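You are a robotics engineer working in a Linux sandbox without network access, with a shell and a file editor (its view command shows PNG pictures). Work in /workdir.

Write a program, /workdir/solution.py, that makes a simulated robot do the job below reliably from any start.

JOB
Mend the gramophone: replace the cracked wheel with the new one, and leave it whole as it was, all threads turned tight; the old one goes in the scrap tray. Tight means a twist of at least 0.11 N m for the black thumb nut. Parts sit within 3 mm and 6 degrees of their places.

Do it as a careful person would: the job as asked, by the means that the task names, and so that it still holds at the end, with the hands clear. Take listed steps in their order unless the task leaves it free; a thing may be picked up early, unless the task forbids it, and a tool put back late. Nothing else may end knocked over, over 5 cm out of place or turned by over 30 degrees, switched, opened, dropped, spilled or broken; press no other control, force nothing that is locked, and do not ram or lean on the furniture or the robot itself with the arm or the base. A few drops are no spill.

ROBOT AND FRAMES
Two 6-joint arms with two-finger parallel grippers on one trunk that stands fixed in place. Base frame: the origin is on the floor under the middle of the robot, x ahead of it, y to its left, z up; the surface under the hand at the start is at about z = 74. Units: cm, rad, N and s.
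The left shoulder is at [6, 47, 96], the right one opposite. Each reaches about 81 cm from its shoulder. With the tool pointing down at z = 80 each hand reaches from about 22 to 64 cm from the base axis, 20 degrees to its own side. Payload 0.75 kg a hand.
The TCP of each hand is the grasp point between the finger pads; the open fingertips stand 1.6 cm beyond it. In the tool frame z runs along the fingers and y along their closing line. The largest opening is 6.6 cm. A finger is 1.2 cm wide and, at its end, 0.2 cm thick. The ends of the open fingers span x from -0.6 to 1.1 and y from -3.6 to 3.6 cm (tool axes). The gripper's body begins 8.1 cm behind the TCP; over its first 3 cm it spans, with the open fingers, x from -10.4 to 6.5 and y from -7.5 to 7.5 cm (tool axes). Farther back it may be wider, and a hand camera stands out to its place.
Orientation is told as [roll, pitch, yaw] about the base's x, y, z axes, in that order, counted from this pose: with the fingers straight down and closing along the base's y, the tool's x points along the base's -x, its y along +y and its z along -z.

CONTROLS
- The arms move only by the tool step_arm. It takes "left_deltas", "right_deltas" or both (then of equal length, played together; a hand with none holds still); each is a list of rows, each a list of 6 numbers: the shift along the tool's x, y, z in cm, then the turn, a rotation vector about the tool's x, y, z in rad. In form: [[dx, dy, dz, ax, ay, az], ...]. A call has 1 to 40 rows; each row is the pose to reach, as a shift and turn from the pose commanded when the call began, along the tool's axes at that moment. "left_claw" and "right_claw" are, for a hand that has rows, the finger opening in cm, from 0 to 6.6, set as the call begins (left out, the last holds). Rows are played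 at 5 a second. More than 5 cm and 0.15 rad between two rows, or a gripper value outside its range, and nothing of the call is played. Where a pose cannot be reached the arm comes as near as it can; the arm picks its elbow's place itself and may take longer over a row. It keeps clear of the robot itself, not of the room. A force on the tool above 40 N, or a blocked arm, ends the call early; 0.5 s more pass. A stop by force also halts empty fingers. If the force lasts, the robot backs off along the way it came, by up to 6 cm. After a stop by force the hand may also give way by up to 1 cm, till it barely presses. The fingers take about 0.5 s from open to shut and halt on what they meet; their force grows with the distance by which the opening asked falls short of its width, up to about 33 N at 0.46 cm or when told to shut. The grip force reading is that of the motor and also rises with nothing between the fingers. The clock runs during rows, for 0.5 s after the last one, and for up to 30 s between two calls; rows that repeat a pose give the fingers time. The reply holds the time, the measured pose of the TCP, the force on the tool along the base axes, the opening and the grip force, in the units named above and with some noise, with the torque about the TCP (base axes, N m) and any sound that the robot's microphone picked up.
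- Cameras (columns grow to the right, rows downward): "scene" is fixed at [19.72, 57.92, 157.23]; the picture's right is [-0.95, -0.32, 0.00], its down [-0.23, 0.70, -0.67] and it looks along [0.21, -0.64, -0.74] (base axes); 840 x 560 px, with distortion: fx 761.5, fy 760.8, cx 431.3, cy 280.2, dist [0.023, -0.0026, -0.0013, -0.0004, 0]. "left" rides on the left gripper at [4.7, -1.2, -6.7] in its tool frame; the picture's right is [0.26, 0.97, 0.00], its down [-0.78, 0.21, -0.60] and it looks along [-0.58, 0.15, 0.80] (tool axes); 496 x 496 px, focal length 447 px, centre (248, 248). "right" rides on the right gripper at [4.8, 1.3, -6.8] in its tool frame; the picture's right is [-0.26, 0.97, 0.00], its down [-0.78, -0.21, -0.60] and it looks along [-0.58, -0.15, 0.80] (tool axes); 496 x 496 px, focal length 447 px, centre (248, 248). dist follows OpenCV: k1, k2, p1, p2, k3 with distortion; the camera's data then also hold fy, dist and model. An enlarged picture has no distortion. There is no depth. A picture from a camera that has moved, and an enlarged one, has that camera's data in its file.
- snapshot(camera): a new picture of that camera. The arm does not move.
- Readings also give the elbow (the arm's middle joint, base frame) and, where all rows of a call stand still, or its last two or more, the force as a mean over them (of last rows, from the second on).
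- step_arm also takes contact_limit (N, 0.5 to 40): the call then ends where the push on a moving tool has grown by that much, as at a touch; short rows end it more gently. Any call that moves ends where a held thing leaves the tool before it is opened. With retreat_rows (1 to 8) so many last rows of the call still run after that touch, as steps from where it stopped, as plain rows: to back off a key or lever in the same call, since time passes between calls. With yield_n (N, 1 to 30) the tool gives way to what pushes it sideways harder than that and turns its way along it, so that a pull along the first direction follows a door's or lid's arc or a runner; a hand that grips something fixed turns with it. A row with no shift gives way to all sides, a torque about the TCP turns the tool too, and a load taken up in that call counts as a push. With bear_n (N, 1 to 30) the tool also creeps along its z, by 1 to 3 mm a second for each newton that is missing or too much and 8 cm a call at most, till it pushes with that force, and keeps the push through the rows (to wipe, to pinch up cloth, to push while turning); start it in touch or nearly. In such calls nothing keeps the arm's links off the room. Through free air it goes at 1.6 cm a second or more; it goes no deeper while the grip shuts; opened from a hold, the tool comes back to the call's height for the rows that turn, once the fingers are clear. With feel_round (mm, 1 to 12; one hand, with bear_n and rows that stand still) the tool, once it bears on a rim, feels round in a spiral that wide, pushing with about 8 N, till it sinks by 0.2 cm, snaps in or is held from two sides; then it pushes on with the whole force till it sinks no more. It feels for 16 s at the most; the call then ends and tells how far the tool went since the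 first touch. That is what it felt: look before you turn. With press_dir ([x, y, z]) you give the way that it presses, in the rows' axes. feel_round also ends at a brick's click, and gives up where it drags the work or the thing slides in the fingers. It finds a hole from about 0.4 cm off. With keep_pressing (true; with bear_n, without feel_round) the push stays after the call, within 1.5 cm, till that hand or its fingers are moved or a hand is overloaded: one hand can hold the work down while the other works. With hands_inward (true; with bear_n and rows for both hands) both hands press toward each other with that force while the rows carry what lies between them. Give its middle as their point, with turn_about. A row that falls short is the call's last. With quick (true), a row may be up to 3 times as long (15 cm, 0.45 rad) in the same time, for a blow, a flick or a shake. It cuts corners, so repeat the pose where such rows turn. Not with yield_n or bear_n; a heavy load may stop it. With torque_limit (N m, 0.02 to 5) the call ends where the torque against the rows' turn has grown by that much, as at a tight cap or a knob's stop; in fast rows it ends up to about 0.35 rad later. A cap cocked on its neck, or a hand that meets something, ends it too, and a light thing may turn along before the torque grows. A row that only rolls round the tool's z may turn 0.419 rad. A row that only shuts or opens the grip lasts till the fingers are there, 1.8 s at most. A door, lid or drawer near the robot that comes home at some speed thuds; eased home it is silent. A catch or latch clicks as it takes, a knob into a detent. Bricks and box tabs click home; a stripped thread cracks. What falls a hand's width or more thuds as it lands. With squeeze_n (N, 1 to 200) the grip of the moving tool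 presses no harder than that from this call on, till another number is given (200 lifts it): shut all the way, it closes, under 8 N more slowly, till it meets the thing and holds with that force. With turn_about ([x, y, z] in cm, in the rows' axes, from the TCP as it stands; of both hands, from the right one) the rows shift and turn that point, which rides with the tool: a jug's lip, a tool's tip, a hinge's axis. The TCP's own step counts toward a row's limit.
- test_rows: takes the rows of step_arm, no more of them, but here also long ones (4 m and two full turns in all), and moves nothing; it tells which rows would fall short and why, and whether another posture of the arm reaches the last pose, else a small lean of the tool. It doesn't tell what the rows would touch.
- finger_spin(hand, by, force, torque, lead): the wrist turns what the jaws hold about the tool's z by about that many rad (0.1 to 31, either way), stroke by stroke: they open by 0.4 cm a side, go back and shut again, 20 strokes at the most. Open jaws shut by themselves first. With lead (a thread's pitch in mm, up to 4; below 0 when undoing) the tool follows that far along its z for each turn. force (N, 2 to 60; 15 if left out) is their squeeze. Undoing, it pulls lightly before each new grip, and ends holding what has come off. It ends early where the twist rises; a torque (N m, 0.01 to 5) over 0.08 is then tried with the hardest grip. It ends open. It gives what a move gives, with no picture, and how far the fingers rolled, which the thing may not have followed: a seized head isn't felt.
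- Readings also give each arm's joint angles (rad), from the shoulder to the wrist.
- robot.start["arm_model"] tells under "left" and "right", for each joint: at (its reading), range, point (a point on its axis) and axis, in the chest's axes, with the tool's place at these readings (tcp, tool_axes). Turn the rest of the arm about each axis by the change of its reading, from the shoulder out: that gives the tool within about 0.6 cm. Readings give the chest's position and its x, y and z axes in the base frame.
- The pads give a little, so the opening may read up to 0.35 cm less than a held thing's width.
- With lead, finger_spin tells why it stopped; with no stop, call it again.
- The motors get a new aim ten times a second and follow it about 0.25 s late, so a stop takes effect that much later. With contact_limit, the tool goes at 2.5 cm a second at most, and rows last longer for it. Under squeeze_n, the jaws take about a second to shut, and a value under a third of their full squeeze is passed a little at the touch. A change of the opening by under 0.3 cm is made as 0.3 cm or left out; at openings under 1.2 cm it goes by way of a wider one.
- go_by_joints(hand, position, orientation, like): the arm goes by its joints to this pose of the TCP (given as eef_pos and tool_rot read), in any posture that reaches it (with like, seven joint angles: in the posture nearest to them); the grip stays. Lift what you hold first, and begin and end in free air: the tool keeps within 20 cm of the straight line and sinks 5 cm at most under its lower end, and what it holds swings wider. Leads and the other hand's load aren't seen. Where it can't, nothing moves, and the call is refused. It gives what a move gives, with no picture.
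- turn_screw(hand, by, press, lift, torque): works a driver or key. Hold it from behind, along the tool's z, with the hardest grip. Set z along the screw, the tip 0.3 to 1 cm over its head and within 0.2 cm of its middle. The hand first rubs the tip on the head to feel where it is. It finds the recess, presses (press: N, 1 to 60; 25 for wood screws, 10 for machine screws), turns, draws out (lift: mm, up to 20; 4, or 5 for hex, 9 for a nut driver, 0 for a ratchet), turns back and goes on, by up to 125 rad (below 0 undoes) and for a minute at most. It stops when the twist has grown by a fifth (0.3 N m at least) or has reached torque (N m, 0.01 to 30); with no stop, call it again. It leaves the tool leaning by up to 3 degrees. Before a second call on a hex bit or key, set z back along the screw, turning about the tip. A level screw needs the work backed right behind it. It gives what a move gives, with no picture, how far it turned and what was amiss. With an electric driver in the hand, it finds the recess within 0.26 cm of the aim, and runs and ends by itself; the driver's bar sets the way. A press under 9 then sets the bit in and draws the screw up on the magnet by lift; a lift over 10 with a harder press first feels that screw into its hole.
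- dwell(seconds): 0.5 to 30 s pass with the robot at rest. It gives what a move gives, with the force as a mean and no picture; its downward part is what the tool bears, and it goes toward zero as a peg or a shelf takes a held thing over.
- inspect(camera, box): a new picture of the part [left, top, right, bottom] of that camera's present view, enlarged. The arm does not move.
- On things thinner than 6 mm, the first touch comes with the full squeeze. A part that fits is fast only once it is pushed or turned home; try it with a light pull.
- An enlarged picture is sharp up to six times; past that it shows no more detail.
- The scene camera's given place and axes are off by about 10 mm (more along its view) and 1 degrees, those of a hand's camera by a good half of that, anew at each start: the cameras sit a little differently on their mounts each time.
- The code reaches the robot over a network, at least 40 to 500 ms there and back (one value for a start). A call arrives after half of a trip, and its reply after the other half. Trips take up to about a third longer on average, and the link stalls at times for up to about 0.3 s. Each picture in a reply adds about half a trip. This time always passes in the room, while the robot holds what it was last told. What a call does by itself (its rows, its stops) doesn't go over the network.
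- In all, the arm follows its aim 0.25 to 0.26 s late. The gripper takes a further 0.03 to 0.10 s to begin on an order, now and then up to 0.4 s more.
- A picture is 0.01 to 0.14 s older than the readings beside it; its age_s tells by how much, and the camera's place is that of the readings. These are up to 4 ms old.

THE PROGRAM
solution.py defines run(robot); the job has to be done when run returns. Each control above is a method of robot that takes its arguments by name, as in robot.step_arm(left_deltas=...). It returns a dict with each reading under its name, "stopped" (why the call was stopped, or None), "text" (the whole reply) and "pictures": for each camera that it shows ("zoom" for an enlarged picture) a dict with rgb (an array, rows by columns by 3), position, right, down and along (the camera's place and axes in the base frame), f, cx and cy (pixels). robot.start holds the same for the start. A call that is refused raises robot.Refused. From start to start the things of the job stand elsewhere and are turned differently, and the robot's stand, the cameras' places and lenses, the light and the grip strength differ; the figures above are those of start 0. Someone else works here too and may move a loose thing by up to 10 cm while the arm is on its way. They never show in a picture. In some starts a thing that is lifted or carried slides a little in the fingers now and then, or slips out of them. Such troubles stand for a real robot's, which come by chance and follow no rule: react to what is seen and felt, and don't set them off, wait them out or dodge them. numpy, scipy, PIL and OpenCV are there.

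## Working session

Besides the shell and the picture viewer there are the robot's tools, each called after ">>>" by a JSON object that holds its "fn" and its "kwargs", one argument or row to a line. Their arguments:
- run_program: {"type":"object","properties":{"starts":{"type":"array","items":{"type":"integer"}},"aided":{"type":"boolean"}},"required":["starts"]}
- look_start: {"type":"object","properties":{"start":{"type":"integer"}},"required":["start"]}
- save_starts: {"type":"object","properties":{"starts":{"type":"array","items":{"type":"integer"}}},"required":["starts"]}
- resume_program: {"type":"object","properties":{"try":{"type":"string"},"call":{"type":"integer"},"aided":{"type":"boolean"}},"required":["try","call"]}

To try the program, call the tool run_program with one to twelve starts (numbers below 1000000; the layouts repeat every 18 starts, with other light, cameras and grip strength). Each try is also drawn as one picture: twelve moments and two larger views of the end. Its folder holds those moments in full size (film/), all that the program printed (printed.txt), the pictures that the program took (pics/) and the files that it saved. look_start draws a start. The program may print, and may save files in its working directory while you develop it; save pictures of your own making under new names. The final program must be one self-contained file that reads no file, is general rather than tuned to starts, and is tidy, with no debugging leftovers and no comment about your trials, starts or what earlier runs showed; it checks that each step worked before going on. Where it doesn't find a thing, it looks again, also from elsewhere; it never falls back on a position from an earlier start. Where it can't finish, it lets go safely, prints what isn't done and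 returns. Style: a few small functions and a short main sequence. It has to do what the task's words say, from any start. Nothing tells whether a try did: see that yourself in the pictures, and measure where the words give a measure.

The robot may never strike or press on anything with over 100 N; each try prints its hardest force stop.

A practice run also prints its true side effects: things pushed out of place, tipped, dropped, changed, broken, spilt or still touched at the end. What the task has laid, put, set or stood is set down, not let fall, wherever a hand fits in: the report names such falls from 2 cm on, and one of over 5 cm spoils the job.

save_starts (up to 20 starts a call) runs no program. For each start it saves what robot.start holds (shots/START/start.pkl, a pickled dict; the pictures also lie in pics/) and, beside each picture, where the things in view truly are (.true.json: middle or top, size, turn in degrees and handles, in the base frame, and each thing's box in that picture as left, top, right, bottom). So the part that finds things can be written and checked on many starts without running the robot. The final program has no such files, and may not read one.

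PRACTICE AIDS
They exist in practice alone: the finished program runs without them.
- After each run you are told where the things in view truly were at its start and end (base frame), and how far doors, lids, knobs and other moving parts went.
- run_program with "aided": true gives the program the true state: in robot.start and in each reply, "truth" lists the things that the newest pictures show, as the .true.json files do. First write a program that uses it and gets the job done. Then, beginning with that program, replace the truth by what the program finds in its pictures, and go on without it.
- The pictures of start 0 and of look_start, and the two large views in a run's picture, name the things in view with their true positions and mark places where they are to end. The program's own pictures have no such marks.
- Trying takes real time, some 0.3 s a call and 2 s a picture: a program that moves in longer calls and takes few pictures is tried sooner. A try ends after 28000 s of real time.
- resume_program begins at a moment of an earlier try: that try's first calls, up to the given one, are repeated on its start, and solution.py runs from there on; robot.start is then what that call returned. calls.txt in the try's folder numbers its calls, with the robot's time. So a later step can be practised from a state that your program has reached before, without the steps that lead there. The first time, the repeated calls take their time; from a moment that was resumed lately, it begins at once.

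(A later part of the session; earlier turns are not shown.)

```bash
cd /workdir; ls; ls dev; cat solution.py; wc -l dev/*.py; cat dev/eyes.py
```

```text
dev
pics
runs
shots
solution.py
start0
C.pkl
C2.pkl
C3.pkl
D.pkl
F.pkl
G.pkl
M.pkl
V.pkl
__pycache__
a1.py
a2.py
a3.py
a4.py
a5.py
arms.py
b1.py
b2.py
b3.py
b4.py
b5.py
b6.py
b7.py
base.py
c1.py
c2.py
c3.py
c4.py
c5.py
c6.py
d1.py
d2.py
d3.py
d4.py
d5.py
d6.py
d7.py
d8.py
d9.py
ed.py
eyes.py
job.py
mont.py
old
plot.py
proto.py
vis.py
wrap.py
import sys; sys.path.insert(0,'/workdir/dev')
import wrap
def run(robot): wrap.main(robot,peek=('over',),tries=3)
   12 dev/a1.py
   13 dev/a2.py
   59 dev/a3.py
   12 dev/a4.py
   16 dev/a5.py
  137 dev/arms.py
   81 dev/b1.py
   34 dev/b2.py
   29 dev/b3.py
   28 dev/b4.py
   26 dev/b5.py
   28 dev/b6.py
   14 dev/b7.py
   56 dev/base.py
   24 dev/c1.py
   18 dev/c2.py
   18 dev/c3.py
   28 dev/c4.py
   17 dev/c5.py
    4 dev/c6.py
   18 dev/d1.py
   16 dev/d2.py
   13 dev/d3.py
   16 dev/d4.py
   12 dev/d5.py
   16 dev/d6.py
   15 dev/d7.py
   12 dev/d8.py
    8 dev/d9.py
    9 dev/ed.py
  253 dev/eyes.py
  342 dev/job.py
   13 dev/mont.py
   16 dev/plot.py
   86 dev/proto.py
   49 dev/vis.py
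   56 dev/wrap.py
 1604 total
from dataclasses import dataclass
from functools import partial

import cv2
import numpy as np
from scipy.ndimage import gaussian_filter, map_coordinates
from scipy.optimize import least_squares
from scipy.spatial.transform import Rotation

UP = np.array([0.0, 0.0, 1.0])
CIRCLE = np.array([[np.cos(a), np.sin(a), 0] for a in np.linspace(0, 2 * np.pi, 48, endpoint=False)])
FINGERS_DOWN = np.diag([-1.0, 1.0, -1.0])
SHOULDER = {"left": np.array([6.0, 47.0, 96.0]), "right": np.array([6.0, -47.0, 96.0])}
WRIST_TO_TCP = 20.0
TABLE_HEIGHT = 74.0

# Outline of one finger in tool axes, its inner face at y = 0.
FINGER = np.array([[1.44, 1.65, -1.5], [0.8, 0.3, 1.6], [0.8, 0, 1.6], [-0.15, 0, 1.6], [-1.8, 0.47, -3]])
# Corners of the gramophone's cream deck.
DECK = np.array([[10.41, -15.48, 5.8], [10.41, 10.12, 5.8], [-10.21, 10.12, 5.8], [-10.21, -15.48, 5.8]])

# A hand's calibration: place and yaw of the work frame, joint offsets, shift and turn of the camera.
ORIGIN, YAW, JOINTS, CAMERA_SHIFT, CAMERA_TURN = slice(0, 3), 3, slice(4, 10), slice(10, 13), slice(13, 16)
CALIBRATION_SPREAD = np.array([20, 20, 1, 0.3, 0.01, 0.015, 0.015, 0.05, 0.05, 0.05, 0.7, 0.7, 0.7, 0.008, 0.008, 0.008])


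def unit(v):
    return v / (np.linalg.norm(v, axis=-1, keepdims=True) + 1e-12)


def turn(vector):
    return Rotation.from_rotvec(vector).as_matrix()


def turn_vector(matrix):
    return Rotation.from_matrix(matrix).as_rotvec()


class Posture:
    """One arm as a reply reads it."""

    def __init__(self, reply, side):
        self.width = reply[side + "_width"]
        self.tcp = np.array(reply[side + "_eef_pos"])
        self.axes = Rotation.from_euler("xyz", reply[side + "_tool_rot"]).as_matrix() @ FINGERS_DOWN
        shoulder, elbow, along = SHOULDER[side], np.array(reply[side + "_elbow"]), self.axes[:, 2]
        wrist = self.tcp - WRIST_TO_TCP * along
        across, forearm = unit(np.cross(UP, wrist - shoulder)), unit(wrist - elbow)
        hinges = np.array([UP, across, across, forearm, turn(reply[side + "_joint angles"][4] * forearm) @ across, along])
        levers = self.tcp - np.array([shoulder, shoulder, elbow, wrist, wrist, wrist])
        self.jacobian = np.hstack([np.cross(hinges, levers), hinges]).T

    def pose(self, calibration):
        """The true place and axes of the tool in the work frame."""
        error, frame = self.jacobian @ calibration[JOINTS], turn(-calibration[YAW] * UP)
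        return frame @ (self.tcp + error[:3] - calibration[ORIGIN]), frame @ turn(error[3:]) @ self.axes


def sample(image, pixels):
    return map_coordinates(image, [pixels[..., 1], pixels[..., 0]], order=1, cval=np.nan)


def normals(line):
    return unit(np.gradient(line, axis=-2)[..., ::-1] * [1, -1])


class View:
    """A hand camera's picture. Outlines run so that their normals point to the brighter side."""

    def __init__(self, picture, posture):
        self.posture, self.focal = posture, picture["f"]
        self.centre = np.array([picture["cx"], picture["cy"]]) - 0.5
        self.mount = (picture["position"] - posture.tcp) @ posture.axes
        self.aim = posture.axes.T @ np.array([picture["right"], picture["down"], picture["along"]]).T
        self.red, self.green, self.blue = (gaussian_filter(c + 10.0, 0.7) for c in np.moveaxis(picture["rgb"], 2, 0))

    def tool_pixels(self, points, calibration):
        rays = (points - self.mount - calibration[CAMERA_SHIFT]) @ (turn(calibration[CAMERA_TURN]) @ self.aim)
        return self.focal * rays[..., :2] / np.maximum(rays[..., 2:], 0.1) + self.centre

    def pixels(self, points, calibration):
        tcp, axes = self.posture.pose(calibration)
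        return self.tool_pixels((points - tcp) @ axes, calibration)

    def eye(self, calibration):
        tcp, axes = self.posture.pose(calibration)
        return tcp + axes @ (self.mount + calibration[CAMERA_SHIFT])

    def fingers(self):
        finger = FINGER + [0, self.posture.width / 2, 0]
        return finger[::-1], finger * [1, -1, 1]

    def finger_edges(self):
        sides = [(a, b) for finger in self.fingers() for a, b in zip(finger, finger[1:])]
        return np.array([np.linspace(a, b, 22)[1:-1] for a, b in sides if np.linalg.norm(a - b) > 0.5])

    def unhidden(self, calibration):
        """A picture that is 1 where the fingers leave the view free and nan elsewhere."""
        hidden = np.zeros(self.green.shape, np.uint8)
        for finger in self.fingers():
            corners = self.tool_pixels(finger, calibration)
            corners[[0, -1]] += 9 * (corners[[0, -1]] - corners[[1, -2]])
            cv2.fillPoly(hidden, [corners.astype(np.int32)], 1)
        return np.where(cv2.dilate(hidden, np.ones((7, 7))), np.nan, 1.0)

    def matcher(self, blur, free=1.0):
        """A function that tells, from -1 to 1, how well each point of some outlines follows an edge."""
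        slopes = [gaussian_filter(np.log(c), blur, (0, 1)) + 1j * gaussian_filter(np.log(c), blur, (1, 0))
                  for c in (self.red, self.green, self.blue)]
        size = np.sqrt(np.mean(np.abs(slopes) ** 2, 0)) + 1e-9
        field = free * np.mean(np.square(slopes), 0) / (size * (size + 0.03 / blur))
        return lambda lines: np.nan_to_num((sample(field, lines) * (normals(lines) @ [1, -1j]) ** 2).real)

    def edges_near(self, lines, reach, free=1.0):
        """For each point of some outlines: whether an edge is near, its pixel and its normal."""
        normal, steps = normals(lines).reshape(-1, 1, 2), np.arange(-reach - 1, reach + 1.1, 0.5)
        path = lines.reshape(-1, 1, 2) + steps[:, None] * normal
        profile = np.mean([sample(self.green * free, path + k * normal[..., ::-1] * [1, -1]) for k in (-2, 0, 2)], 0)
        rise, steps = np.nan_to_num(profile[:, 4:] - profile[:, :-4]), steps[2:-2]
        best = (rise * np.exp(-0.5 * (steps / reach) ** 2)).argmax(1)[:, None]
        peak = np.take_along_axis(rise, best, 1)
        weight = np.maximum(rise - peak / 2, 0) * (abs(steps - steps[best]) <= 2) + 1e-9
        found = lines.reshape(-1, 2) + (weight @ steps / weight.sum(1))[:, None] * normal[:, 0]
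        return (peak[:, 0] > 12) & ~np.isnan(profile).any(1), found, normal[:, 0]


def deck_edges():
    return np.array([np.linspace(a, b, 34)[1:-1] for a, b in zip(DECK, np.roll(DECK, -1, 0))])


def finger_misfit(view, calibration, reach):
    """A function that tells how many pixels a calibration puts the fingers' edges off."""
    edges = view.finger_edges()
    seen, found, normal = view.edges_near(view.tool_pixels(edges, calibration), reach)
    points = edges.reshape(-1, 3)[seen]
    return lambda c: ((view.tool_pixels(points, c) - found[seen]) * normal[seen]).sum(1)


def deck_misfit(view, calibration, reach):
    """The same for the line where the cream deck meets the red case."""
    edges = deck_edges()
    seen, found, normal = view.edges_near(view.pixels(edges, calibration), reach, view.unhidden(calibration))
    seen &= sample(view.red / view.green, found - 2.5 * normal) > 1.2 * sample(view.red / view.green, found + 3 * normal)
    points = edges.reshape(-1, 3)[seen]
    return lambda c: ((view.pixels(points, c) - found[seen]) * normal[seen]).sum(1)


def height_misfit(view, calibration, reach):
    """The same for the hand's height over the table, which its readings give to about 2 mm."""
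    return lambda c: 10 * (view.posture.pose(c)[0] - view.posture.tcp + TABLE_HEIGHT)[2:]


def fit(evidence, calibration, prior, spread, reaches=(20, 10, 5, 3)):
    """The calibration near the prior that lays the known outlines onto the edges in some views."""
    x = (calibration - prior) / spread
    for reach in reaches:
        misfits = [misfit(view, prior + x * spread, reach) for misfit, view in evidence]
        x = least_squares(lambda x: np.concatenate(
            [np.arcsinh(misfit(prior + x * spread) * 4 / reach) for misfit in misfits] + [1.5 * x]), x, max_nfev=15).x
    return prior + x * spread


def seek(score, spread, grain, matchers):
    """The offsets within a spread that score best, narrowed down from blurred edges to sharp ones."""
    random = np.random.default_rng(0)
    count = int(np.clip(np.prod(1 + np.divide(spread, grain)), 4000, 20000))
    guesses = random.uniform(-1, 1, (count, len(spread))) * spread
    for stage, matcher in enumerate(np.repeat(matchers, 6)):
        scores = score(guesses, matcher)
        best = guesses[np.argsort(-scores)[:30]]
        steps = random.normal(size=(300, len(spread))) * grain * 0.85 ** stage
        guesses = np.clip(np.vstack([best, best.repeat(10, 0) + steps]), np.negative(spread), spread)
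    return best[0], scores.max()


def rough_camera(view, calibration):
    def score(shifts, matcher):
        return matcher(view.tool_pixels(view.finger_edges() - shifts[:, None, None], calibration)).mean((1, 2))

    calibration[CAMERA_SHIFT] += seek(score, [2.2] * 3, [0.13] * 3, [view.matcher(6), view.matcher(3)])[0]


def rough_deck(view, calibration):
    outline = np.concatenate([deck_edges()[:, ::4], (8.3 * CIRCLE + 9.1 * UP).reshape(-1, 8, 3)])

    def score(poses, matcher):
        points = outline @ turn(-poses[:, 3:] * UP)[:, None] + poses[:, None, None, :3]
        return matcher(view.pixels(points, calibration)).mean((1, 2))

    matchers = [view.matcher(blur, view.unhidden(calibration)) for blur in (7, 4)]
    best, _ = seek(score, [14, 14, 0, 0.3], [0.6, 0.6, 1, 0.06], matchers)
    calibration[ORIGIN] += turn(calibration[YAW] * UP) @ best[:3]
    calibration[YAW] += best[3]


def deck_fits(views, calibration):
    misfits = [abs(deck_misfit(view, calibration, 3)(calibration)) for view in views]
    return sum(map(len, misfits)) >= 20 * len(views) and all(np.median(m) < 1.5 for m in misfits if len(m) > 10)


@dataclass(eq=False)
class Part:
    name: str
    drums: list  # radius, bottom and top of the cylinders that make its outline
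    seat: np.ndarray  # the middle of its foot in the whole gramophone
    entry: float  # the height of its foot where it meets the top of its pin
    width: float  # the opening of the fingers that hold it
    grip: float = 1.85  # the height of the TCP over its foot
    yaw: float = 0.0  # of the hand at its seat
    brass: bool = False
    parking: np.ndarray = None  # where it is put aside
    place: np.ndarray = None  # where it is thought to lie while it is loose


STUD = np.array([-3.8, 3.84, 0.0])
WHEEL_DRUMS = [(2.52, 0.2, 0.82), (1.96, 0.96, 1.0)]
NUT = Part("thumb nut", [(1.37, 0.15, 1.45)], 11.85 * UP, 12.7, 2.62)
SPACER = Part("spacer", [(1.18, 0, 1.2), (1.18, 1.2, 1.2)], 10.6 * UP, 12.7, 2.27, brass=True)
PLATTER = Part("platter", [(8.11, 2.35, 2.58), (8.43, 2.37, 2.5), (1.8, 3.78, 3.97)], 6.6 * UP, 10.7, 3.56, 4.5)
CAP = Part("cap", [(0.75, 0.05, 1.2), (0.75, 1.2, 1.2)], STUD + 7.3 * UP, 8.15, 1.37, yaw=-0.9)
OLD = Part("cracked wheel", WHEEL_DRUMS, STUD + 6.3 * UP, 8.15, 4.92, yaw=-0.9)
NEW = Part("new wheel", WHEEL_DRUMS, STUD + 6.3 * UP, 8.15, 4.92, yaw=-0.9, brass=True)


def spot(view, calibration, part, near, reach, rise=0.2, lean=0.0):
    """Look for a part within some reach of a place: its foot, its axis and how well it matches."""
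    radius, height = part.drums[0][0], np.mean(part.drums[0][1:])
    radii, bottoms, tops = np.array(part.drums + [(0.65 * radius, height, height)]).T[..., None]
    eye, brass = view.eye(calibration), 1.0 * (view.red > 2 * view.blue)

    def score(offsets, matcher):
        feet, leans = near + offsets[:, :3], turn(-np.c_[offsets[:, 3:], np.zeros(len(offsets))])
        heights = np.where(((eye - feet) @ CIRCLE.T)[:, None] > radii, bottoms, tops)
        rings = (radii[..., None] * CIRCLE + heights[..., None] * UP) @ leans[:, None]
        lines = view.pixels(rings + feet[:, None, None], calibration)
        share = np.nan_to_num(sample(brass, lines[:, -1])).mean(1)
        return (share > 0.4 if part.brass else share < 0.2) * matcher(lines[:, :-1]).mean((1, 2))

    pixel = np.linalg.norm(eye - near) / view.focal
    blurs = np.geomspace(np.clip(min(radius / 9, reach / 5) / pixel, 2, 6), 1, 3)
    matchers = [view.matcher(blur, view.unhidden(calibration)) for blur in blurs]
    best, match = seek(score, [reach, reach, rise, lean, lean], pixel * blurs[0] * np.array([1, 1, 2, 0.7, 0.7]), matchers)
    return near + best[:3], turn(np.r_[best[3:], 0]) @ UP, match


def spot_tray(view, calibration):
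    """The middle of the blue scrap tray's floor, or None."""
    steps = np.arange(-25, 25, 0.25)
    grid = np.stack(np.meshgrid(steps + 5, steps - 30, [2.0]), -1)[:, :, 0]
    blue = sample((view.blue > 1.8 * view.red) * view.unhidden(calibration), view.pixels(grid, calibration)) > 0.5
    count, labels = cv2.connectedComponents(blue.astype(np.uint8))
    patch = max((grid[labels == k] for k in range(1, count)), key=len, default=[])
    return np.r_[patch.mean(0)[:2], 0.4] if len(patch) > 500 else None
```

```bash
cd /workdir; cat dev/arms.py; cat dev/wrap.py
```

```text
from eyes import *

DEAD_BAND = np.array([0.004, 0.011, 0.004, 0, 0, 0])
SOFTNESS = np.array([0, 1, 0.6, 0, 0, 0])
SAG = 0.025
CLEAR = 16.5


class Trouble(Exception):
    """A step did not work."""


def require(condition, complaint):
    if not condition:
        raise Trouble(complaint)


def facing(yaw, lean=0.0):
    return turn(yaw * UP) @ turn([0, -lean, 0]) @ FINGERS_DOWN


class Hand:
    """One arm with its camera, moved in the work frame."""

    def __init__(self, robot, side):
        self.robot, self.side = robot, side
        self.calibration = np.zeros(len(CALIBRATION_SPREAD))
        self.load = None  # the part that it carries
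        self.hold, self.lean = None, 0.0  # where that part's foot is in tool axes, and the lean that keeps it level
        self.heard = ""
        self.note(robot.start)

    def note(self, reply):
        self.reply, self.posture = reply, Posture(reply, self.side)
        self.push, self.twist = reply[self.side + "_force"][2], reply[self.side + "_ft_torque"][2]
        self.heard += "".join(line for line in reply["text"].splitlines() if line.startswith("heard"))

    @property
    def place(self):
        return self.posture.pose(self.calibration)[0]

    @property
    def axes(self):
        return self.posture.pose(self.calibration)[1]

    def heading(self, place):
        """The direction from the shoulder to a place."""
        x, y, _ = place - (SHOULDER[self.side] - self.calibration[ORIGIN]) @ turn(self.calibration[YAW] * UP)
        return np.arctan2(y, x)

    def look(self):
        self.note(self.robot.dwell(seconds=0.5))
        return View(self.robot.snapshot(camera=self.side)["pictures"][self.side], self.posture)

    def row(self, twist):
        """A shift and turn in base axes as a row; the commanded axes lead the sagging tool."""
        commanded = turn(-SAG * self.posture.jacobian[3:, 1]) @ self.posture.axes
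        return np.r_[twist[:3] @ commanded, twist[3:] @ self.posture.axes]

    def play(self, rows, claw=None, **options):
        if claw is not None:
            options[self.side + "_claw"] = claw
        self.note(self.robot.step_arm(**{self.side + "_deltas": np.array(rows, float).tolist()}, **options))
        part = self.load
        if part and ("left the tool" in (self.reply["stopped"] or "") or self.posture.width < part.width / 2):
            part.place, self.load = self.place * [1, 1, 0], None
            raise Trouble(f"the {part.name} slipped out of the fingers")

    def claw(self, width):
        self.play(np.zeros((3, 6)), width)

    def move(self, place, axes=None, claw=None, speed=3.0, circle=0.0):
        """Go straight to a pose, overshooting each joint's friction; there, feel round in a spiral if asked."""
        jacobian, tool = self.posture.jacobian, self.posture.axes
        twist = np.r_[turn(self.calibration[YAW] * UP) @ (place - self.place),
                      np.zeros(3) if axes is None else tool @ turn_vector(self.axes.T @ axes)]
        moving = np.clip(np.linalg.solve(jacobian, twist) / [0.002, 0.004, 0.008, 1, 1, 1], -1, 1)
        goal, kick = self.row(twist), self.row(jacobian @ (DEAD_BAND * moving))
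        count = int(min(37, max(np.linalg.norm(goal[:3]) / speed, np.linalg.norm(goal[3:]) / 0.125))) + 1
        swings = [circle * k / (38 - count) * CIRCLE[6 * k % 48] for k in range(1, 39 - count) if circle]
        self.play([goal * min(1, (k + 1) / count) + kick for k in range(count + 1)]
                  + [goal + kick + self.row(np.r_[s, np.cross(tool[:, 2], s) / WRIST_TO_TCP]) for s in swings]
                  + [goal], claw)

    def settle(self, place, axes, within, **options):
        for attempt in range(6):
            self.move(place, axes, **options)
            if np.linalg.norm(place - self.place) < within + 0.02 * attempt or self.push > 8:
                break

    def travel(self, place, axes, **options):
        """Rise clear of the gramophone, cross over and come down to a place."""
        height = max(CLEAR + (self.hold[2] - 2 if self.load else 0), place[2])
        if self.place[2] < height - 1:
            self.move(np.r_[self.place[:2], height])
        self.move(np.r_[place[:2], height], axes, **options)
        if place[2] < height:
            self.move(place, axes)

    def lower(self, height):
        """Go down till the tool bears on something or reaches a height."""
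        for _ in range(5):
            self.move(np.r_[self.place[:2], height], speed=0.5)
            if self.push > 4 or self.place[2] < height + 0.1:
                break

    def press(self, depth):
        """Aim past what the tool touches, in the direction in which the soft arm pushes straight down."""
        jacobian = self.posture.jacobian
        twist = jacobian @ (SOFTNESS * jacobian[2])
        self.play(np.linspace(0, self.row(-depth * twist / twist[2]), 3 + int(abs(depth)))[1:])

    def pull(self, force, rise):
        """Pull upward, harder and harder up to a force, and tell whether the hand came up."""
        height = self.place[2]
        for _ in range(20):
            self.press(-0.45)
            trace("pull", self, self.place[2] - height)
            if self.place[2] > height + rise or self.push < -force:
                break
        return self.place[2] > height + rise

    def roll(self, angle, claw=None, step=0.38, **options):
        angles = np.r_[0, 0, np.linspace(0, angle, int(abs(angle) / step) + 2)]
        self.play(np.outer(angles, [0, 0, 0, 0, 0, 1]), claw, **options)

    def release(self):
        self.load = None
        self.claw(min(6.6, self.posture.width + 1.1))
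        self.move(self.place + 4 * UP)


def trace(*a):
    TRACE[0](*a)


TRACE = [lambda *a: None]
import job,arms,pickle,traceback,time
from job import *
from base import Log
np.set_printoptions(precision=2,suppress=True,linewidth=200)
G={}; PARTS=NUT,SPACER,PLATTER,CAP,OLD,NEW
NAMES={'thumb nut':'thumb nut','spacer':'spacer','platter':'platter','cap':' cap','cracked wheel':'cracked','new wheel':'new wheel'}
def truth(name):
    for t in G['rb'].truth:
        if name in t['name'] and 'centre' in t and 'goal' not in t['name']: return np.array(t['centre'])-G['S']-UP*t['size'][2]/2,t['tilt']
    return np.full(3,np.nan),-1
class TLog(Log):
    truth=[]
    def snapshot(s,**k):
        o=Log.__getattr__(s,'snapshot')(**k); s.truth=o.get('truth',[])
        for t in s.truth:
            if 'portable' in t['name']: G['S']=np.r_[t['centre'][:2],74]+[0,2.5,0]
        return o
def extra(h):
    r=h.reply; return f"F{np.array(r[h.side+'_force'])} Tz{r[h.side+'_ft_torque'][2]} w{h.posture.width} {r['stopped'] or ''} {[l for l in r['text'].splitlines() if 'heard' in l] or ''}"
def out(*o): print(*o,file=G['f'],flush=True)
def trace(what,h,*a):
    rb=G['rb']; o=[rb.n,what]
    if what=='cal':
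        c=h.calibration; r=[m(v,c,3)(c) for m,v in a[0]]; o+=[h.side,np.degrees(c[3:10]).round(1),c[10:13],[len(x) for x in r],np.array([np.median(abs(x)) if len(x) else 9 for x in r]).round(1)]
    elif what=='find':
        part,v,f,ax,m=a; t,tilt=truth(NAMES[part.name]); o+=[part.name,f,'err',f-t,round(np.degrees(np.arccos(ax[2]))),tilt,round(m,2)]
        G.setdefault('finds',[]).append((rb.n,h.side,part.name,h.calibration.copy(),f,ax,m,t)); pickle.dump(G['finds'],open('finds.pkl','wb'))
    elif what=='deck': o+=[a[0],G.get('S')]
    elif a and isinstance(a[0],Part):
        part,seat,hold=a[:3]; est=h.place+h.axes@hold; o+=[part.name,'est',est-seat]
        if what in G['peek']:
            rb.snapshot(camera=h.side); t,tilt=truth(NAMES[part.name]); o+=['true',t-seat,tilt]
        o+=[*np.round(a[3:],2),extra(h)]
    else: o+=[h.place,*[x if x is None else np.round(x,2) for x in a],extra(h)]
    out(*o)
arms.TRACE[0]=trace
def main(robot,first=0,last=12,state=None,peek=(),tries=4,cheat=False):
    if cheat:
        real=job.on_pin
        def on_pin(h,p):
            a=real(h,p); t,_=truth(NAMES[p.name]); b=bool(np.linalg.norm((t-p.seat)[:2])<.8); out('  on_pin',a,b); return b
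        job.on_pin=on_pin
    rb=G['rb']=TLog(robot); G['peek']=peek; G['f']=open('trace.txt','w'); hands=Hand(rb,'left'),Hand(rb,'right'); steps=plan(*hands)
    job.print=lambda *a:(print(rb.n,*a),out(rb.n,*a))
    if state:
        d=pickle.load(open(f'/workdir/runs/{state}/state.pkl','rb'))[first]; hands[0].calibration,hands[1].calibration,S=d['cal']
        for p,(a,b) in zip(PARTS,d['parts']): p.place,p.parking=a,b
        if S is not None: G['S']=S
    D={}
    for i in range(first,last+1):
        D[i]=pickle.loads(pickle.dumps(dict(cal=(hands[0].calibration,hands[1].calibration,G.get('S')),parts=[(p.place,p.parking) for p in PARTS]))); pickle.dump(D,open('state.pkl','wb'))
        out('==',i,steps[i][0],'call',rb.n,'t',rb.last['t'])
        try:
            if not succeeds(rb,steps[i][1],hands,tries): print('FAILED',steps[i][0]); break
        except Exception: print(traceback.format_exc()[-700:]); break
    print('end',rb.n,rb.last['t'])
```

```bash
cd /workdir; cat dev/job.py
```

```text
from arms import *

FIRST_LOOK = {"left": [28, 14, 108], "right": [28, -26, 105]}
DECK_LOOKS = {"left": [(-13, 0, 28, 0), (-9, 8, 26, -0.8), (-6, 12, 24, 0), (-4, 0, 21, 0), (-3, 4, 21, -1.5), (0, 13, 25, -1.55)],
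              "right": [(-17, -25, 23, 0.9), (-22, -18, 22, 0.5), (-14, -32, 18, 1), (-14, -23, 22, 1.4)]}
SEARCH = {"left": [(-13, 28, 0), (0, 22, 0), (-15, 10, 0), (-15, -8, 0), (0, 34, 0), (-4, 2, 5.8), (-4, 2, 9.1)],
          "right": [(-9, -26, 0.5), (-15, -18, 0), (-2, -36, 0), (-14, -38, 0), (-2, -26, 0.4)]}
ASIDE = {"left": np.array([-12, 22, 17.5]), "right": np.array([-14, -36, 17.5])}
STROKE = 5.7
PITCH = 0.1
NUT_HOLD = np.array([0.1, 0, NUT.grip])


def calibrate(hand, rough):
    """Learn where a hand and its camera truly are, from pictures of its own fingers and of the gramophone."""
    hand.calibration = rough.copy()
    hand.travel(ASIDE[hand.side], facing(0), claw=5.0)
    wide = hand.look()
    hand.claw(3.5)
    evidence = [(finger_misfit, wide), (finger_misfit, hand.look()), (height_misfit, wide)]
    rough_camera(wide, hand.calibration)
    hand.calibration = fit(evidence, hand.calibration, rough, CALIBRATION_SPREAD)
    for *place, yaw in DECK_LOOKS[hand.side]:
        hand.move(place, facing(yaw), claw=6.6)
        view = hand.look()
        if len(evidence) == 3:
            rough_deck(view, hand.calibration)
        evidence.append((deck_misfit, view))
        hand.calibration = fit(evidence, hand.calibration, rough, CALIBRATION_SPREAD)
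        require(deck_fits([view for _, view in evidence[3:]], hand.calibration), "the gramophone is not to be made out")
    trace("cal", hand, evidence)
    hand.move(ASIDE[hand.side], facing(0))


def survey(left, right):
    """Find the gramophone with both hands and choose where the parts are put aside."""
    for hand in right, left:
        hand.calibration = np.zeros(len(CALIBRATION_SPREAD))
        hand.move(FIRST_LOOK[hand.side], facing(0), claw=6.6)
    rough = np.r_[47, 15, TABLE_HEIGHT, np.zeros(13)]
    rough_deck(left.look(), rough)
    calibrate(left, rough)
    rough[[0, 1, YAW]] = left.calibration[[0, 1, YAW]]
    calibrate(right, rough)
    x, y, _ = rough[ORIGIN] - SHOULDER["right"]
    handover = -15.2, min(52, np.sqrt(58 ** 2 - (x - 15.2) ** 2)) - y
    for part, parking in zip((NUT, SPACER, CAP, PLATTER, OLD, NEW), ((-12.5, 31), (-12.5, 24.5), (-13.5, 18), (2, 22.5), handover, handover)):
        part.place = part.parking = np.r_[parking, 0]
    NEW.place = np.array(SEARCH["right"][0])


def locate_gramophone(hand):
    """Look at the gramophone and move the work frame to where it stands now."""
    *place, yaw = DECK_LOOKS[hand.side][-1]
    hand.travel(place, facing(yaw), claw=6.6)
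    view, guess = hand.look(), hand.calibration.copy()
    for _ in range(2):
        calibration = fit([(deck_misfit, view)], guess, guess, np.r_[5, 5, 1e-6, 0.3, np.full(12, 1e-6)])
        if deck_fits([view], calibration):
            trace("deck", hand, calibration[:4] - hand.calibration[:4])
            hand.calibration = calibration
            return view
        rough_deck(view, guess)
    raise Trouble("the gramophone is not to be made out")


def on_pin(hand, part):
    view = locate_gramophone(hand)
    foot, _, match = spot(view, hand.calibration, part, part.seat, 0.3, 0.5)
    trace("find", hand, part, view, foot, UP, match)
    return match > 0.3


def look_for(hand, part, near, reach, yaw=0.0):
    back, height = (6, 13) if reach > 2 or part is PLATTER else (2, 7)
    place = near + facing(yaw) @ [back, 0, -height - 3 * (part.grip - 1.85)]
    (hand.travel if reach > 2 else hand.move)(place, facing(yaw), claw=6.6)
    rise, lean = (0.7, 0.4) if hand.side == "right" else (0.04 * part.width if np.linalg.norm(near - part.place) < 1 else 0.5, 0)
    view = hand.look()
    foot, axis, match = spot(view, hand.calibration, part, near, reach, rise, lean)
    trace("find", hand, part, view, foot, axis, match)
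    return (foot, axis) if match > 0.4 else (None, None)


def grip_yaw(foot, axis):
    """The fingers close across a tilted part's level line, or else along a wall of the case that is near."""
    if axis[2] < 0.988:
        return (np.arctan2(axis[1], axis[0]) + 2.1) % np.pi - 2.1
    return -np.pi / 2 if abs(foot[0]) < 12.5 and abs(foot[1] + 2.5) < 21.5 and foot[2] < 3 else 0.0


def find(hand, part):
    """Look for a loose part where it was, then elsewhere, and measure it from close by."""
    for near in [part.place, *sorted(np.array(SEARCH[hand.side]), key=lambda p: np.linalg.norm((p - part.place)[:2]))]:
        foot, axis = look_for(hand, part, near, 12)
        if foot is not None:
            foot, axis = look_for(hand, part, np.r_[foot[:2], near[2]], 1.5, grip_yaw(foot, axis))
        if foot is not None:
            return foot + (axis - UP) / 2, grip_yaw(foot, axis)
    raise Trouble(f"the {part.name} is not to be seen")


def find_tray(hand):
    place = np.array([-10.0, -30, 24])
    for _ in range(4):
        hand.travel(place, facing(0), claw=6.6)
        tray = spot_tray(hand.look(), hand.calibration)
        trace("tray", hand, tray)
        if tray is None:
            place += [-3, -4, 3]
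        elif np.linalg.norm((tray - place)[:2] - [15.5, 0]) < 3:
            return tray
        else:
            place = np.r_[tray[:2] - [15.5, 0], 24]
    raise Trouble("the scrap tray is not to be seen")


def grip(hand, part, foot, yaw, lean=0.0):
    axes = facing(yaw, lean)
    goal = foot + (part.grip - 1.6) * UP - axes @ [0.2 + lean, 0, 1.6]
    hand.settle(goal + 2.3 * UP, axes, 0.35, claw=min(6.6, part.width + 1.6))
    hand.settle(goal, axes, 0.16, speed=1.5)
    require(hand.place[2] < goal[2] + 0.5, f"the fingers do not get down beside the {part.name}")
    hand.claw(0)
    hand.hold, hand.lean = (foot - hand.place) @ hand.axes * [1, 0, 1], lean
    trace("take", hand, part, foot, hand.hold)
    require(abs(hand.posture.width - part.width) < 0.25, f"the fingers missed the {part.name}")


def pick_up(hand, part, lean=0.0):
    grip(hand, part, *find(hand, part), lean)
    hand.load = part


def set_down(hand, foot):
    part, axes = hand.load, facing(0, hand.lean)
    goal = foot - axes @ hand.hold
    hand.travel(goal + 1.5 * UP, axes)
    hand.settle(goal + 1.0 * UP, axes, 0.6)
    hand.lower(goal[2] - 0.6)
    trace("down", hand, part, foot, hand.hold)
    part.place = hand.place + hand.axes @ hand.hold
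    hand.release()


def put_on(hand):
    """Lower the held part over its pin, feeling round wider and wider while it does not sink."""
    part, axes = hand.load, facing(hand.load.yaw)
    home = part.seat - axes @ hand.hold
    touch = home + (part.entry - part.seat[2]) * UP
    bottom, widest = (touch[2] - 0.15, 0.7) if part is NUT else (home[2] + 0.35, 1.1)
    hand.travel(touch + 1.5 * UP, axes)
    hand.settle(touch + 0.3 * UP, axes, 0.13, speed=1)
    trace("over", hand, part, part.seat, hand.hold)
    circle, lowest = 0.4, touch
    while circle < widest and hand.place[2] > bottom:
        height = max(hand.place[2] - 0.9 * (hand.push < 3), bottom - 0.35)
        hand.move(np.r_[lowest[:2], height], axes, speed=0.4, circle=circle)
        trace("probe", hand, part, part.seat, hand.hold, touch[2] - hand.place[2])
        circle, lowest = (0.25, hand.place) if hand.place[2] < lowest[2] - 0.35 else (circle + 0.2, lowest)
    require(part is NUT or hand.place[2] < (3 * bottom + touch[2]) / 4, f"the {part.name} does not go onto its pin")


def regrip_nut(hand, rise, yaw):
    """Open, roll the wrist round to a yaw counted from the arm's heading, and centre on the nut again."""
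    x, y, _ = -hand.axes[:, 0]
    heading = hand.heading(NUT.seat)
    hand.roll((np.arctan2(y, x) - heading + np.pi) % (2 * np.pi) - np.pi - yaw, claw=4.4)
    axes = facing(heading + yaw)
    hand.settle(NUT.seat + rise * UP - axes @ NUT_HOLD, axes, 0.18)


def unscrew(hand):
    hand.travel(NUT.seat + 4.5 * UP, facing(hand.heading(NUT.seat)), claw=4.4)
    regrip_nut(hand, 2.3, -STROKE / 2)
    for rise in np.minimum(np.arange(12) * PITCH * STROKE / (2 * np.pi), 0.65):
        regrip_nut(hand, rise, -STROKE / 2)
        hand.hold, hand.lean = (NUT.seat + rise * UP - hand.place) @ hand.axes * [1, 0, 1], 0.0
        hand.roll(-STROKE, claw=0)
        trace("stroke", hand, NUT, NUT.seat, hand.hold)
        require(hand.posture.width > NUT.width - 0.2, "the fingers are off the thumb nut's middle")
        if rise > 0.5 and hand.pull(5, 0.3):
            hand.load = NUT
            hand.move(hand.place + 2 * UP)
            return hand.roll(STROKE / 2 + hand.heading(NUT.seat))
    raise Trouble("the thumb nut does not come off")


def tighten(hand):
    """Turn the nut on in small steps and tell whether it became tight."""
    regrip_nut(hand, 0, 0)
    for _ in range(16):
        hand.roll(0.05, claw=0)
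        trace("tight", hand, NUT, NUT.seat, NUT_HOLD)
        if hand.twist > 0.35:
            break
    return hand.twist > 0.28


def screw_on(hand):
    hand.lower(hand.place[2] - 0.4)
    hand.roll(STROKE / 2 - hand.heading(NUT.seat), step=0.22, torque_limit=0.15)
    trace("stroke", hand, NUT, NUT.seat, hand.hold)
    if hand.pull(5, 0.3):
        hand.roll(hand.heading(NUT.seat) - STROKE / 2)
        raise Trouble("the thread did not take")
    hand.load = None


def screw_down(hand):
    for rise in np.maximum(0.6 - np.arange(12) * PITCH * STROKE / (2 * np.pi), 0):
        regrip_nut(hand, rise, STROKE / 2)
        hand.roll(STROKE, claw=0, step=0.22, torque_limit=0.15)
        trace("stroke", hand, NUT, NUT.seat, NUT_HOLD)
        require(hand.posture.width > NUT.width - 0.2, "the fingers are off the thumb nut's middle")
        if hand.reply["stopped"] and tighten(hand):
            return hand.release()
    raise Trouble("the thumb nut does not get tight")


def pull_cap(hand, helper):
    """Pull the gripped cap off its stud while the other hand holds the gramophone down."""
    corner = np.array([-8.3, -7.0, 7.0])
    axes = facing(helper.heading(corner), 0.8) @ turn(-np.pi / 2 * UP)
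    ready = corner + 2 * UP - 15 * axes[:, 2]
    helper.move(ready, axes, claw=0)
    helper.settle(corner + 1.5 * UP, axes, 0.3)
    helper.move(corner, axes, speed=0.7)
    depth = 0
    while helper.push < 20 and depth < 6:
        helper.press(1.0)
        depth += 1
    trace("hold", helper, depth)
    came_off = helper.push > 10 and hand.pull(34, 0.8)
    helper.press(-depth - 1)
    helper.move(ready, axes)
    helper.move(ASIDE["right"], facing(0), claw=6.6)
    require(came_off and hand.posture.width > CAP.width / 2, "the cap does not come off")


def press_cap(hand):
    """Press the cap home with the shut fingertips."""
    axes = facing(CAP.yaw)
    top = CAP.seat + 1.45 * UP - axes @ [0.32, 0, 1.6]
    hand.claw(0)
    hand.settle(top + 0.4 * UP, axes, 0.13, speed=1)
    hand.move(top - 0.3 * UP, axes, speed=0.4)
    depth = 0
    while hand.push < 31 and depth < 5 and "snap" not in hand.heard:
        hand.press(0.6)
        depth += 0.6
        trace("press", hand, CAP, CAP.seat, np.array([0.32, 0, 2.8]))
    hand.press(-depth - 1)
    hand.move(hand.place + 3 * UP, axes)
    if "snap" not in hand.heard:
        grip(hand, CAP, CAP.seat, CAP.yaw)
        hand.load = CAP if hand.pull(4, 0.3) else None
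        require(not hand.load, "the cap does not snap home")
        hand.release()


def take_off(part, hand, helper):
    """Take a part off the gramophone and put it aside."""
    if not on_pin(hand, part):
        pick_up(hand, part)
    elif part is NUT:
        unscrew(hand)
    else:
        hand.travel(part.seat + (part.grip + 3) * UP, facing(part.yaw))
        grip(hand, part, part.seat, part.yaw)
        if part is CAP:
            pull_cap(hand, helper)
        hand.load = part
        hand.move(np.r_[hand.place[:2], part.entry + part.grip + 2], speed=1.2)
    set_down(hand, part.parking)


def scrap(hand, helper):
    helper.travel(ASIDE[helper.side], facing(0))
    tray = find_tray(hand)
    pick_up(hand, OLD, lean=0.4)
    set_down(hand, tray)


def hand_over(hand):
    pick_up(hand, NEW)
    set_down(hand, NEW.parking)
    NEW.place[2] = 0
    hand.travel(ASIDE[hand.side], facing(0))


def mount(part, hand):
    """Put a part in its place in the gramophone and make it fast."""
    if not on_pin(hand, part):
        pick_up(hand, part)
        hand.heard = ""
        put_on(hand)
        screw_on(hand) if part is NUT else hand.release()
    elif part in (CAP, NUT):
        hand.travel(part.seat + 6 * UP, facing(part.yaw))
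    if part is CAP and "snap" not in hand.heard:
        press_cap(hand)
    if part is NUT:
        screw_down(hand)
    require(on_pin(hand, part), f"the {part.name} is not in its place")


def let_go(hand):
    """Put down what a hand carries, open it and take it aside."""
    if hand.load:
        set_down(hand, hand.load.parking)
    elif hand.place[2] < CLEAR - 1:
        hand.release()
    if hand.calibration.any():
        hand.travel(ASIDE[hand.side], facing(0))


def plan(left, right):
    steps = [("find the gramophone", partial(survey, left, right))]
    steps += [(f"take the {part.name} off", partial(take_off, part, left, right)) for part in (NUT, SPACER, PLATTER, CAP, OLD)]
    steps += [("put the cracked wheel in the scrap tray", partial(scrap, right, left)), ("fetch the new wheel", partial(hand_over, right))]
    return steps + [(f"fit the {part.name}", partial(mount, part, left)) for part in (NEW, CAP, PLATTER, SPACER, NUT)]


def succeeds(robot, step, tidy=(), tries=4):
    for _ in range(tries):
        try:
            step()
            return True
        except (Trouble, robot.Refused) as trouble:
            print("Trouble:", trouble)
            for hand in tidy:
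                succeeds(robot, partial(let_go, hand), tries=2)
    return False


def run(robot):
    hands = Hand(robot, "left"), Hand(robot, "right")
    steps = plan(*hands)
    while steps and succeeds(robot, steps[0][1], hands):
        steps.pop(0)
    print("Not done: " + "; ".join(name for name, _ in steps) if steps else "The gramophone is mended.")
```

```bash
cd /workdir/dev; cat d1.py d2.py d7.py base.py ed.py; cat ../runs/028_start31/trace.txt | head -30; ls ../runs/028_start31; ls ../runs | tail -20
```

```text
from job import *
import base,pickle,sys
from mont import mont
from vis import draw
np.set_printoptions(precision=2,suppress=True,linewidth=170)
def views(run):
    L=base.load(run); last=None; V=[]
    for i,(n,k,o) in enumerate(L):
        if n=='snapshot':
            h=k['camera']; v=View(o['pictures'][h],Posture(last,h)); v.rgb=o['pictures'][h]['rgb']; v.side=h; v.n=i; v.truth=o.get('truth'); V.append(v)
        elif 'left_eef_pos' in o: last=o
    return V
def show(v,c): return draw(v,[(v.tool_pixels(v.finger_edges(),c).reshape(-1,2),(255,0,255)),(v.pixels(deck_edges(),c).reshape(-1,2),(0,255,0))])
if __name__=='__main__':
    V=[v for v in views('025_start7') if v.n<36]
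    cl,cr,S=pickle.load(open('../runs/025_start7/state_nut_off.pkl','rb'))['cal']
    print(cl,cr,S,[(v.n,v.side) for v in V])
    mont([show(v,cr) for v in V if v.side=='right'],'../pics/m.png',3,496)
from d1 import *
run=sys.argv[1]; V=views(run)[:15]; ims=[]
rough=np.r_[47,15,74,np.zeros(13)]; rough_deck(V[0],rough); print(rough[:4]); ims.append(show(V[0],rough))
for h in('left','right'):
  R=[v for v in V[1:] if v.side==h]; c=rough.copy()
  if not R: break
  ev=[(finger_misfit,R[0]),(finger_misfit,R[1]),(height_misfit,R[0])]
  rough_camera(R[0],c); c=fit(ev,c,rough,CALIBRATION_SPREAD)
  for v in R[2:8]:
    if len(ev)==3:
        rough_deck(v,c); print('rough',c[:4])
        if h in sys.argv: ims.append(show(v,c))
    ev.append((deck_misfit,v)); c=fit(ev,c,rough,CALIBRATION_SPREAD); r=deck_misfit(v,c,3)(c); print(v.n,c[:3],np.degrees(c[3:10]),c[10:13],len(r),np.median(abs(r)))
    if h in sys.argv: ims.append(show(v,c))
  rough[[0,1,3]]=c[[0,1,3]]
mont(ims,'../pics/m.png',4,420)
from d1 import *
def ring(dr,e): return np.array([r*CIRCLE+np.where(CIRCLE@e>r,a,b)[:,None]*UP for r,a,b in dr])
def crop(v,c,part,foot,ax=UP,half=None,size=400,mark=True):
    R=turn(np.cross(UP,ax)); px=v.pixels(ring(part.drums,v.eye(c)-foot)@R.T+foot,c).reshape(-1,2); m=px.mean(0); half=half or np.ptp(px,axis=0).max()*.75; k=size/2/half
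    im=cv2.warpAffine(v.rgb,np.array([[k,0,size/2-k*m[0]],[0,k,size/2-k*m[1]]]),(size,size),flags=cv2.INTER_CUBIC); im=(255*(im/255.)**.7).astype(np.uint8)
    if mark:
        for p in (px-m)*k+size/2: cv2.circle(im,tuple(int(round(x)) for x in p),1,(0,255,0),-1)
    return im
P={p.name:p for p in (NUT,SPACER,PLATTER,CAP,OLD,NEW)}
def finds(run):
    V={v.n:v for v in views(run)}
    return [(V[n],P[name],c,f,ax,m,t) for n,side,name,c,f,ax,m,t in pickle.load(open(f'../runs/{run}/finds.pkl','rb'))]
if __name__=='__main__':
    F=finds(sys.argv[1]); ns=[int(x) for x in sys.argv[2:]]
    mont([crop(v,c,p,f,ax) for v,p,c,f,ax,m,t in F if v.n in ns],'../pics/m.png',4,400)
import numpy as np, pickle, time
from scipy.spatial.transform import Rotation as Rot
np.set_printoptions(precision=3,suppress=True,linewidth=160)
R0=np.diag([-1.,1,-1])
def ori(roll=0,pitch=0,yaw=0): return Rot.from_euler('xyz',[roll,pitch,yaw]).as_matrix()@R0
class Log:
    """wraps robot; stores every call"""
    def __init__(s,robot):
        s.r=robot; s.start=robot.start; s.Refused=robot.Refused; s.f=open('log.pkl','wb'); s.last=robot.start; s.n=0
        pickle.dump(('start',{},robot.start),s.f)
    def __getattr__(s,name):
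        def call(**k):
            out=getattr(s.r,name)(**k); s.n+=1
            pickle.dump((name,k,out),s.f); s.f.flush()
            if 'left_eef_pos' in out: s.last=out
            return out
        return call
def load(run):
    import glob
    f=open(glob.glob(f'/workdir/runs/{run}'+('' if '_' in run else '*')+'/log.pkl')[0],'rb'); L=[]
    while True:
        try: L.append(pickle.load(f))
        except EOFError: return L
def pose(r,h): return np.array(r[h+'_eef_pos']),ori(*r[h+'_tool_rot'])
def move(rb,h,p,R,speed=3.,hold=0,**k):
    p0,Rc=pose(rb.last,h)
    d=Rc.T@(np.array(p)-p0); w=Rot.from_matrix(Rc.T@R).as_rotvec()
    n=int(min(40-hold,max(1,np.ceil(np.linalg.norm(d)/speed),np.ceil(np.linalg.norm(w)/0.12))))
    rows=[list(map(float,np.r_[d,w]*(i+1)/n)) for i in range(n)]
    rows+=[rows[-1]]*hold
    return rb.step_arm(**{h+'_deltas':rows},**k)
def claw(rb,h,w,**k): return rb.step_arm(**{h+'_deltas':[[0]*6],h+'_claw':w},**k)
def err(rb,h,p,R):
    p0,Rc=pose(rb.last,h); return np.r_[p0-p,np.degrees(Rot.from_matrix(Rc@R.T).as_rotvec())]
class Kin:
    def __init__(s,m):
        idx=[0,1,3,4,5,6]
        s.at=np.array(m['at'])[idx]; s.pt=np.array(m['point'])[idx]+[0,0,96]; s.ax=np.array(m['axis'])[idx]
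        s.ax/=np.linalg.norm(s.ax,axis=1)[:,None]
        s.tcp=np.array(m['tcp'])+[0,0,96]; s.R=Rot.from_matrix(np.array(m['tool_axes']).T).as_matrix()
    def fk(s,q):
        R=np.eye(3); t=np.zeros(3); P=[];A=[]
        for i in range(6):
            P.append(R@s.pt[i]+t); A.append(R@s.ax[i])
            r=Rot.from_rotvec(s.ax[i]*(q[i]-s.at[i])).as_matrix()
            t=t+R@(s.pt[i]-r@s.pt[i]); R=R@r
        p=R@s.tcp+t; A=np.array(A)
        return p,R@s.R,np.vstack([np.cross(A,p-np.array(P)).T,A.T])
    def ik(s,p,R,q):
        q=np.array(q,float)
        for _ in range(30):
            p0,Rc,J=s.fk(q); e=np.r_[p-p0,Rot.from_matrix(R@Rc.T).as_rotvec()]
            dq=np.linalg.solve(J,e); q+=dq*min(1,.3/np.abs(dq).max())
            if np.abs(dq).max()<1e-7: break
        return q
def qof(r,h): return np.array(r[h+'_joint angles'])[[0,1,3,4,5,6]]

def sub(f,*pairs):
    s=open(f).read()
    for a,b in zip(pairs[::2],pairs[1::2]):
        assert s.count(a)==1,(f,a,s.count(a)); s=s.replace(a,b)
    open(f,'w').write(s)
def func(f,name,new):
    s=open(f).read(); a=s.index('\ndef '+name+'(')+1; b=s.find('\n\n\n',a); b=len(s)-1 if b<0 else b
    open(f,'w').write(s[:a]+new.strip()+s[b:] if new else s[:a]+s[b+3:])
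== 0 find the gramophone call 0 t 0.0
28 cal left [-0.4 -0.  -0.4 -0.8 -2.4  0.2  1.2] [ 0.28 -0.44 -0.4 ] [110, 120, 1, 57, 46, 29, 29, 22, 73] [0.2 0.2 0.1 0.1 0.4 0.1 0.3 0.1 0.2]
41 Trouble: the gramophone is not to be made out
71 cal left [-0.5  0.  -0.4 -0.6 -2.3  0.1  1.4] [ 0.28 -0.46 -0.41] [112, 120, 1, 57, 48, 29, 29, 22, 71] [0.6 0.5 0.2 0.1 0.3 0.1 0.3 0.1 0.2]
90 Trouble: the gramophone is not to be made out
120 cal left [-0.5 -0.  -0.1 -0.6 -2.3 -0.   1.3] [ 0.31 -0.47 -0.41] [112, 120, 1, 58, 47, 29, 28, 22, 72] [0.5 0.4 0.6 0.1 0.2 0.1 0.3 0.1 0.2]
133 Trouble: the gramophone is not to be made out
calls.txt
film
film.png
log.pkl
pics
printed.txt
solution.py
state.pkl
trace.txt
024_start2
024_start5
024_start7
024_start9
025_start12
025_start7
026_start10
026_start12
027_start10
027_start16
027_start17
027_start2
028_start2
028_start25
028_start31
028_start36
028_start41
028_start44
028_start45
028_start50
```

```bash
cd /workdir/dev; python d2.py 028_start31 right
```

```text
[45.36 22.68 74.    0.02]
rough [44.38 21.53 74.   -0.  ]
13 [42.89 20.84 73.97] [ 0.67  0.    0.05  0.05 -2.05  0.66  0.01] [ 0.3  -0.48 -0.36] 57 0.02802528571538109
16 [43.46 19.52 74.  ] [-0.82  0.    0.08 -0.   -2.41 -0.81  1.86] [ 0.3  -0.47 -0.36] 45 0.08138683650847928
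19 [43.24 19.94 73.91] [-0.44  0.    0.24  0.13 -2.21 -0.51  1.29] [ 0.29 -0.46 -0.38] 29 0.07595058178827019
22 [43.17 19.88 73.93] [-0.55  0.    0.16  0.13 -2.31 -0.45  1.43] [ 0.29 -0.47 -0.38] 29 0.03483336398028979
25 [43.47 19.79 74.63] [-0.47  0.01 -0.62 -0.52 -2.17  0.16  1.37] [ 0.28 -0.45 -0.39] 21 0.2226755413259815
28 [43.43 19.64 74.54] [-0.43 -0.   -0.38 -0.76 -2.35  0.24  1.22] [ 0.28 -0.44 -0.4 ] 73 0.2454338880505381
rough [43.59 18.02 74.   -0.04]
38 [43.53 19.36 76.18] [-5.31  0.01  0.98  0.44  1.1  -4.63 -0.13] [0.67 0.72 0.19] 46 0.18435453404263194
41 [42.47 14.04 74.6 ] [-5.33  0.04  0.37  0.21 -0.63  4.83  1.62] [0.66 0.73 0.19] 42 0.23965816622789182
```

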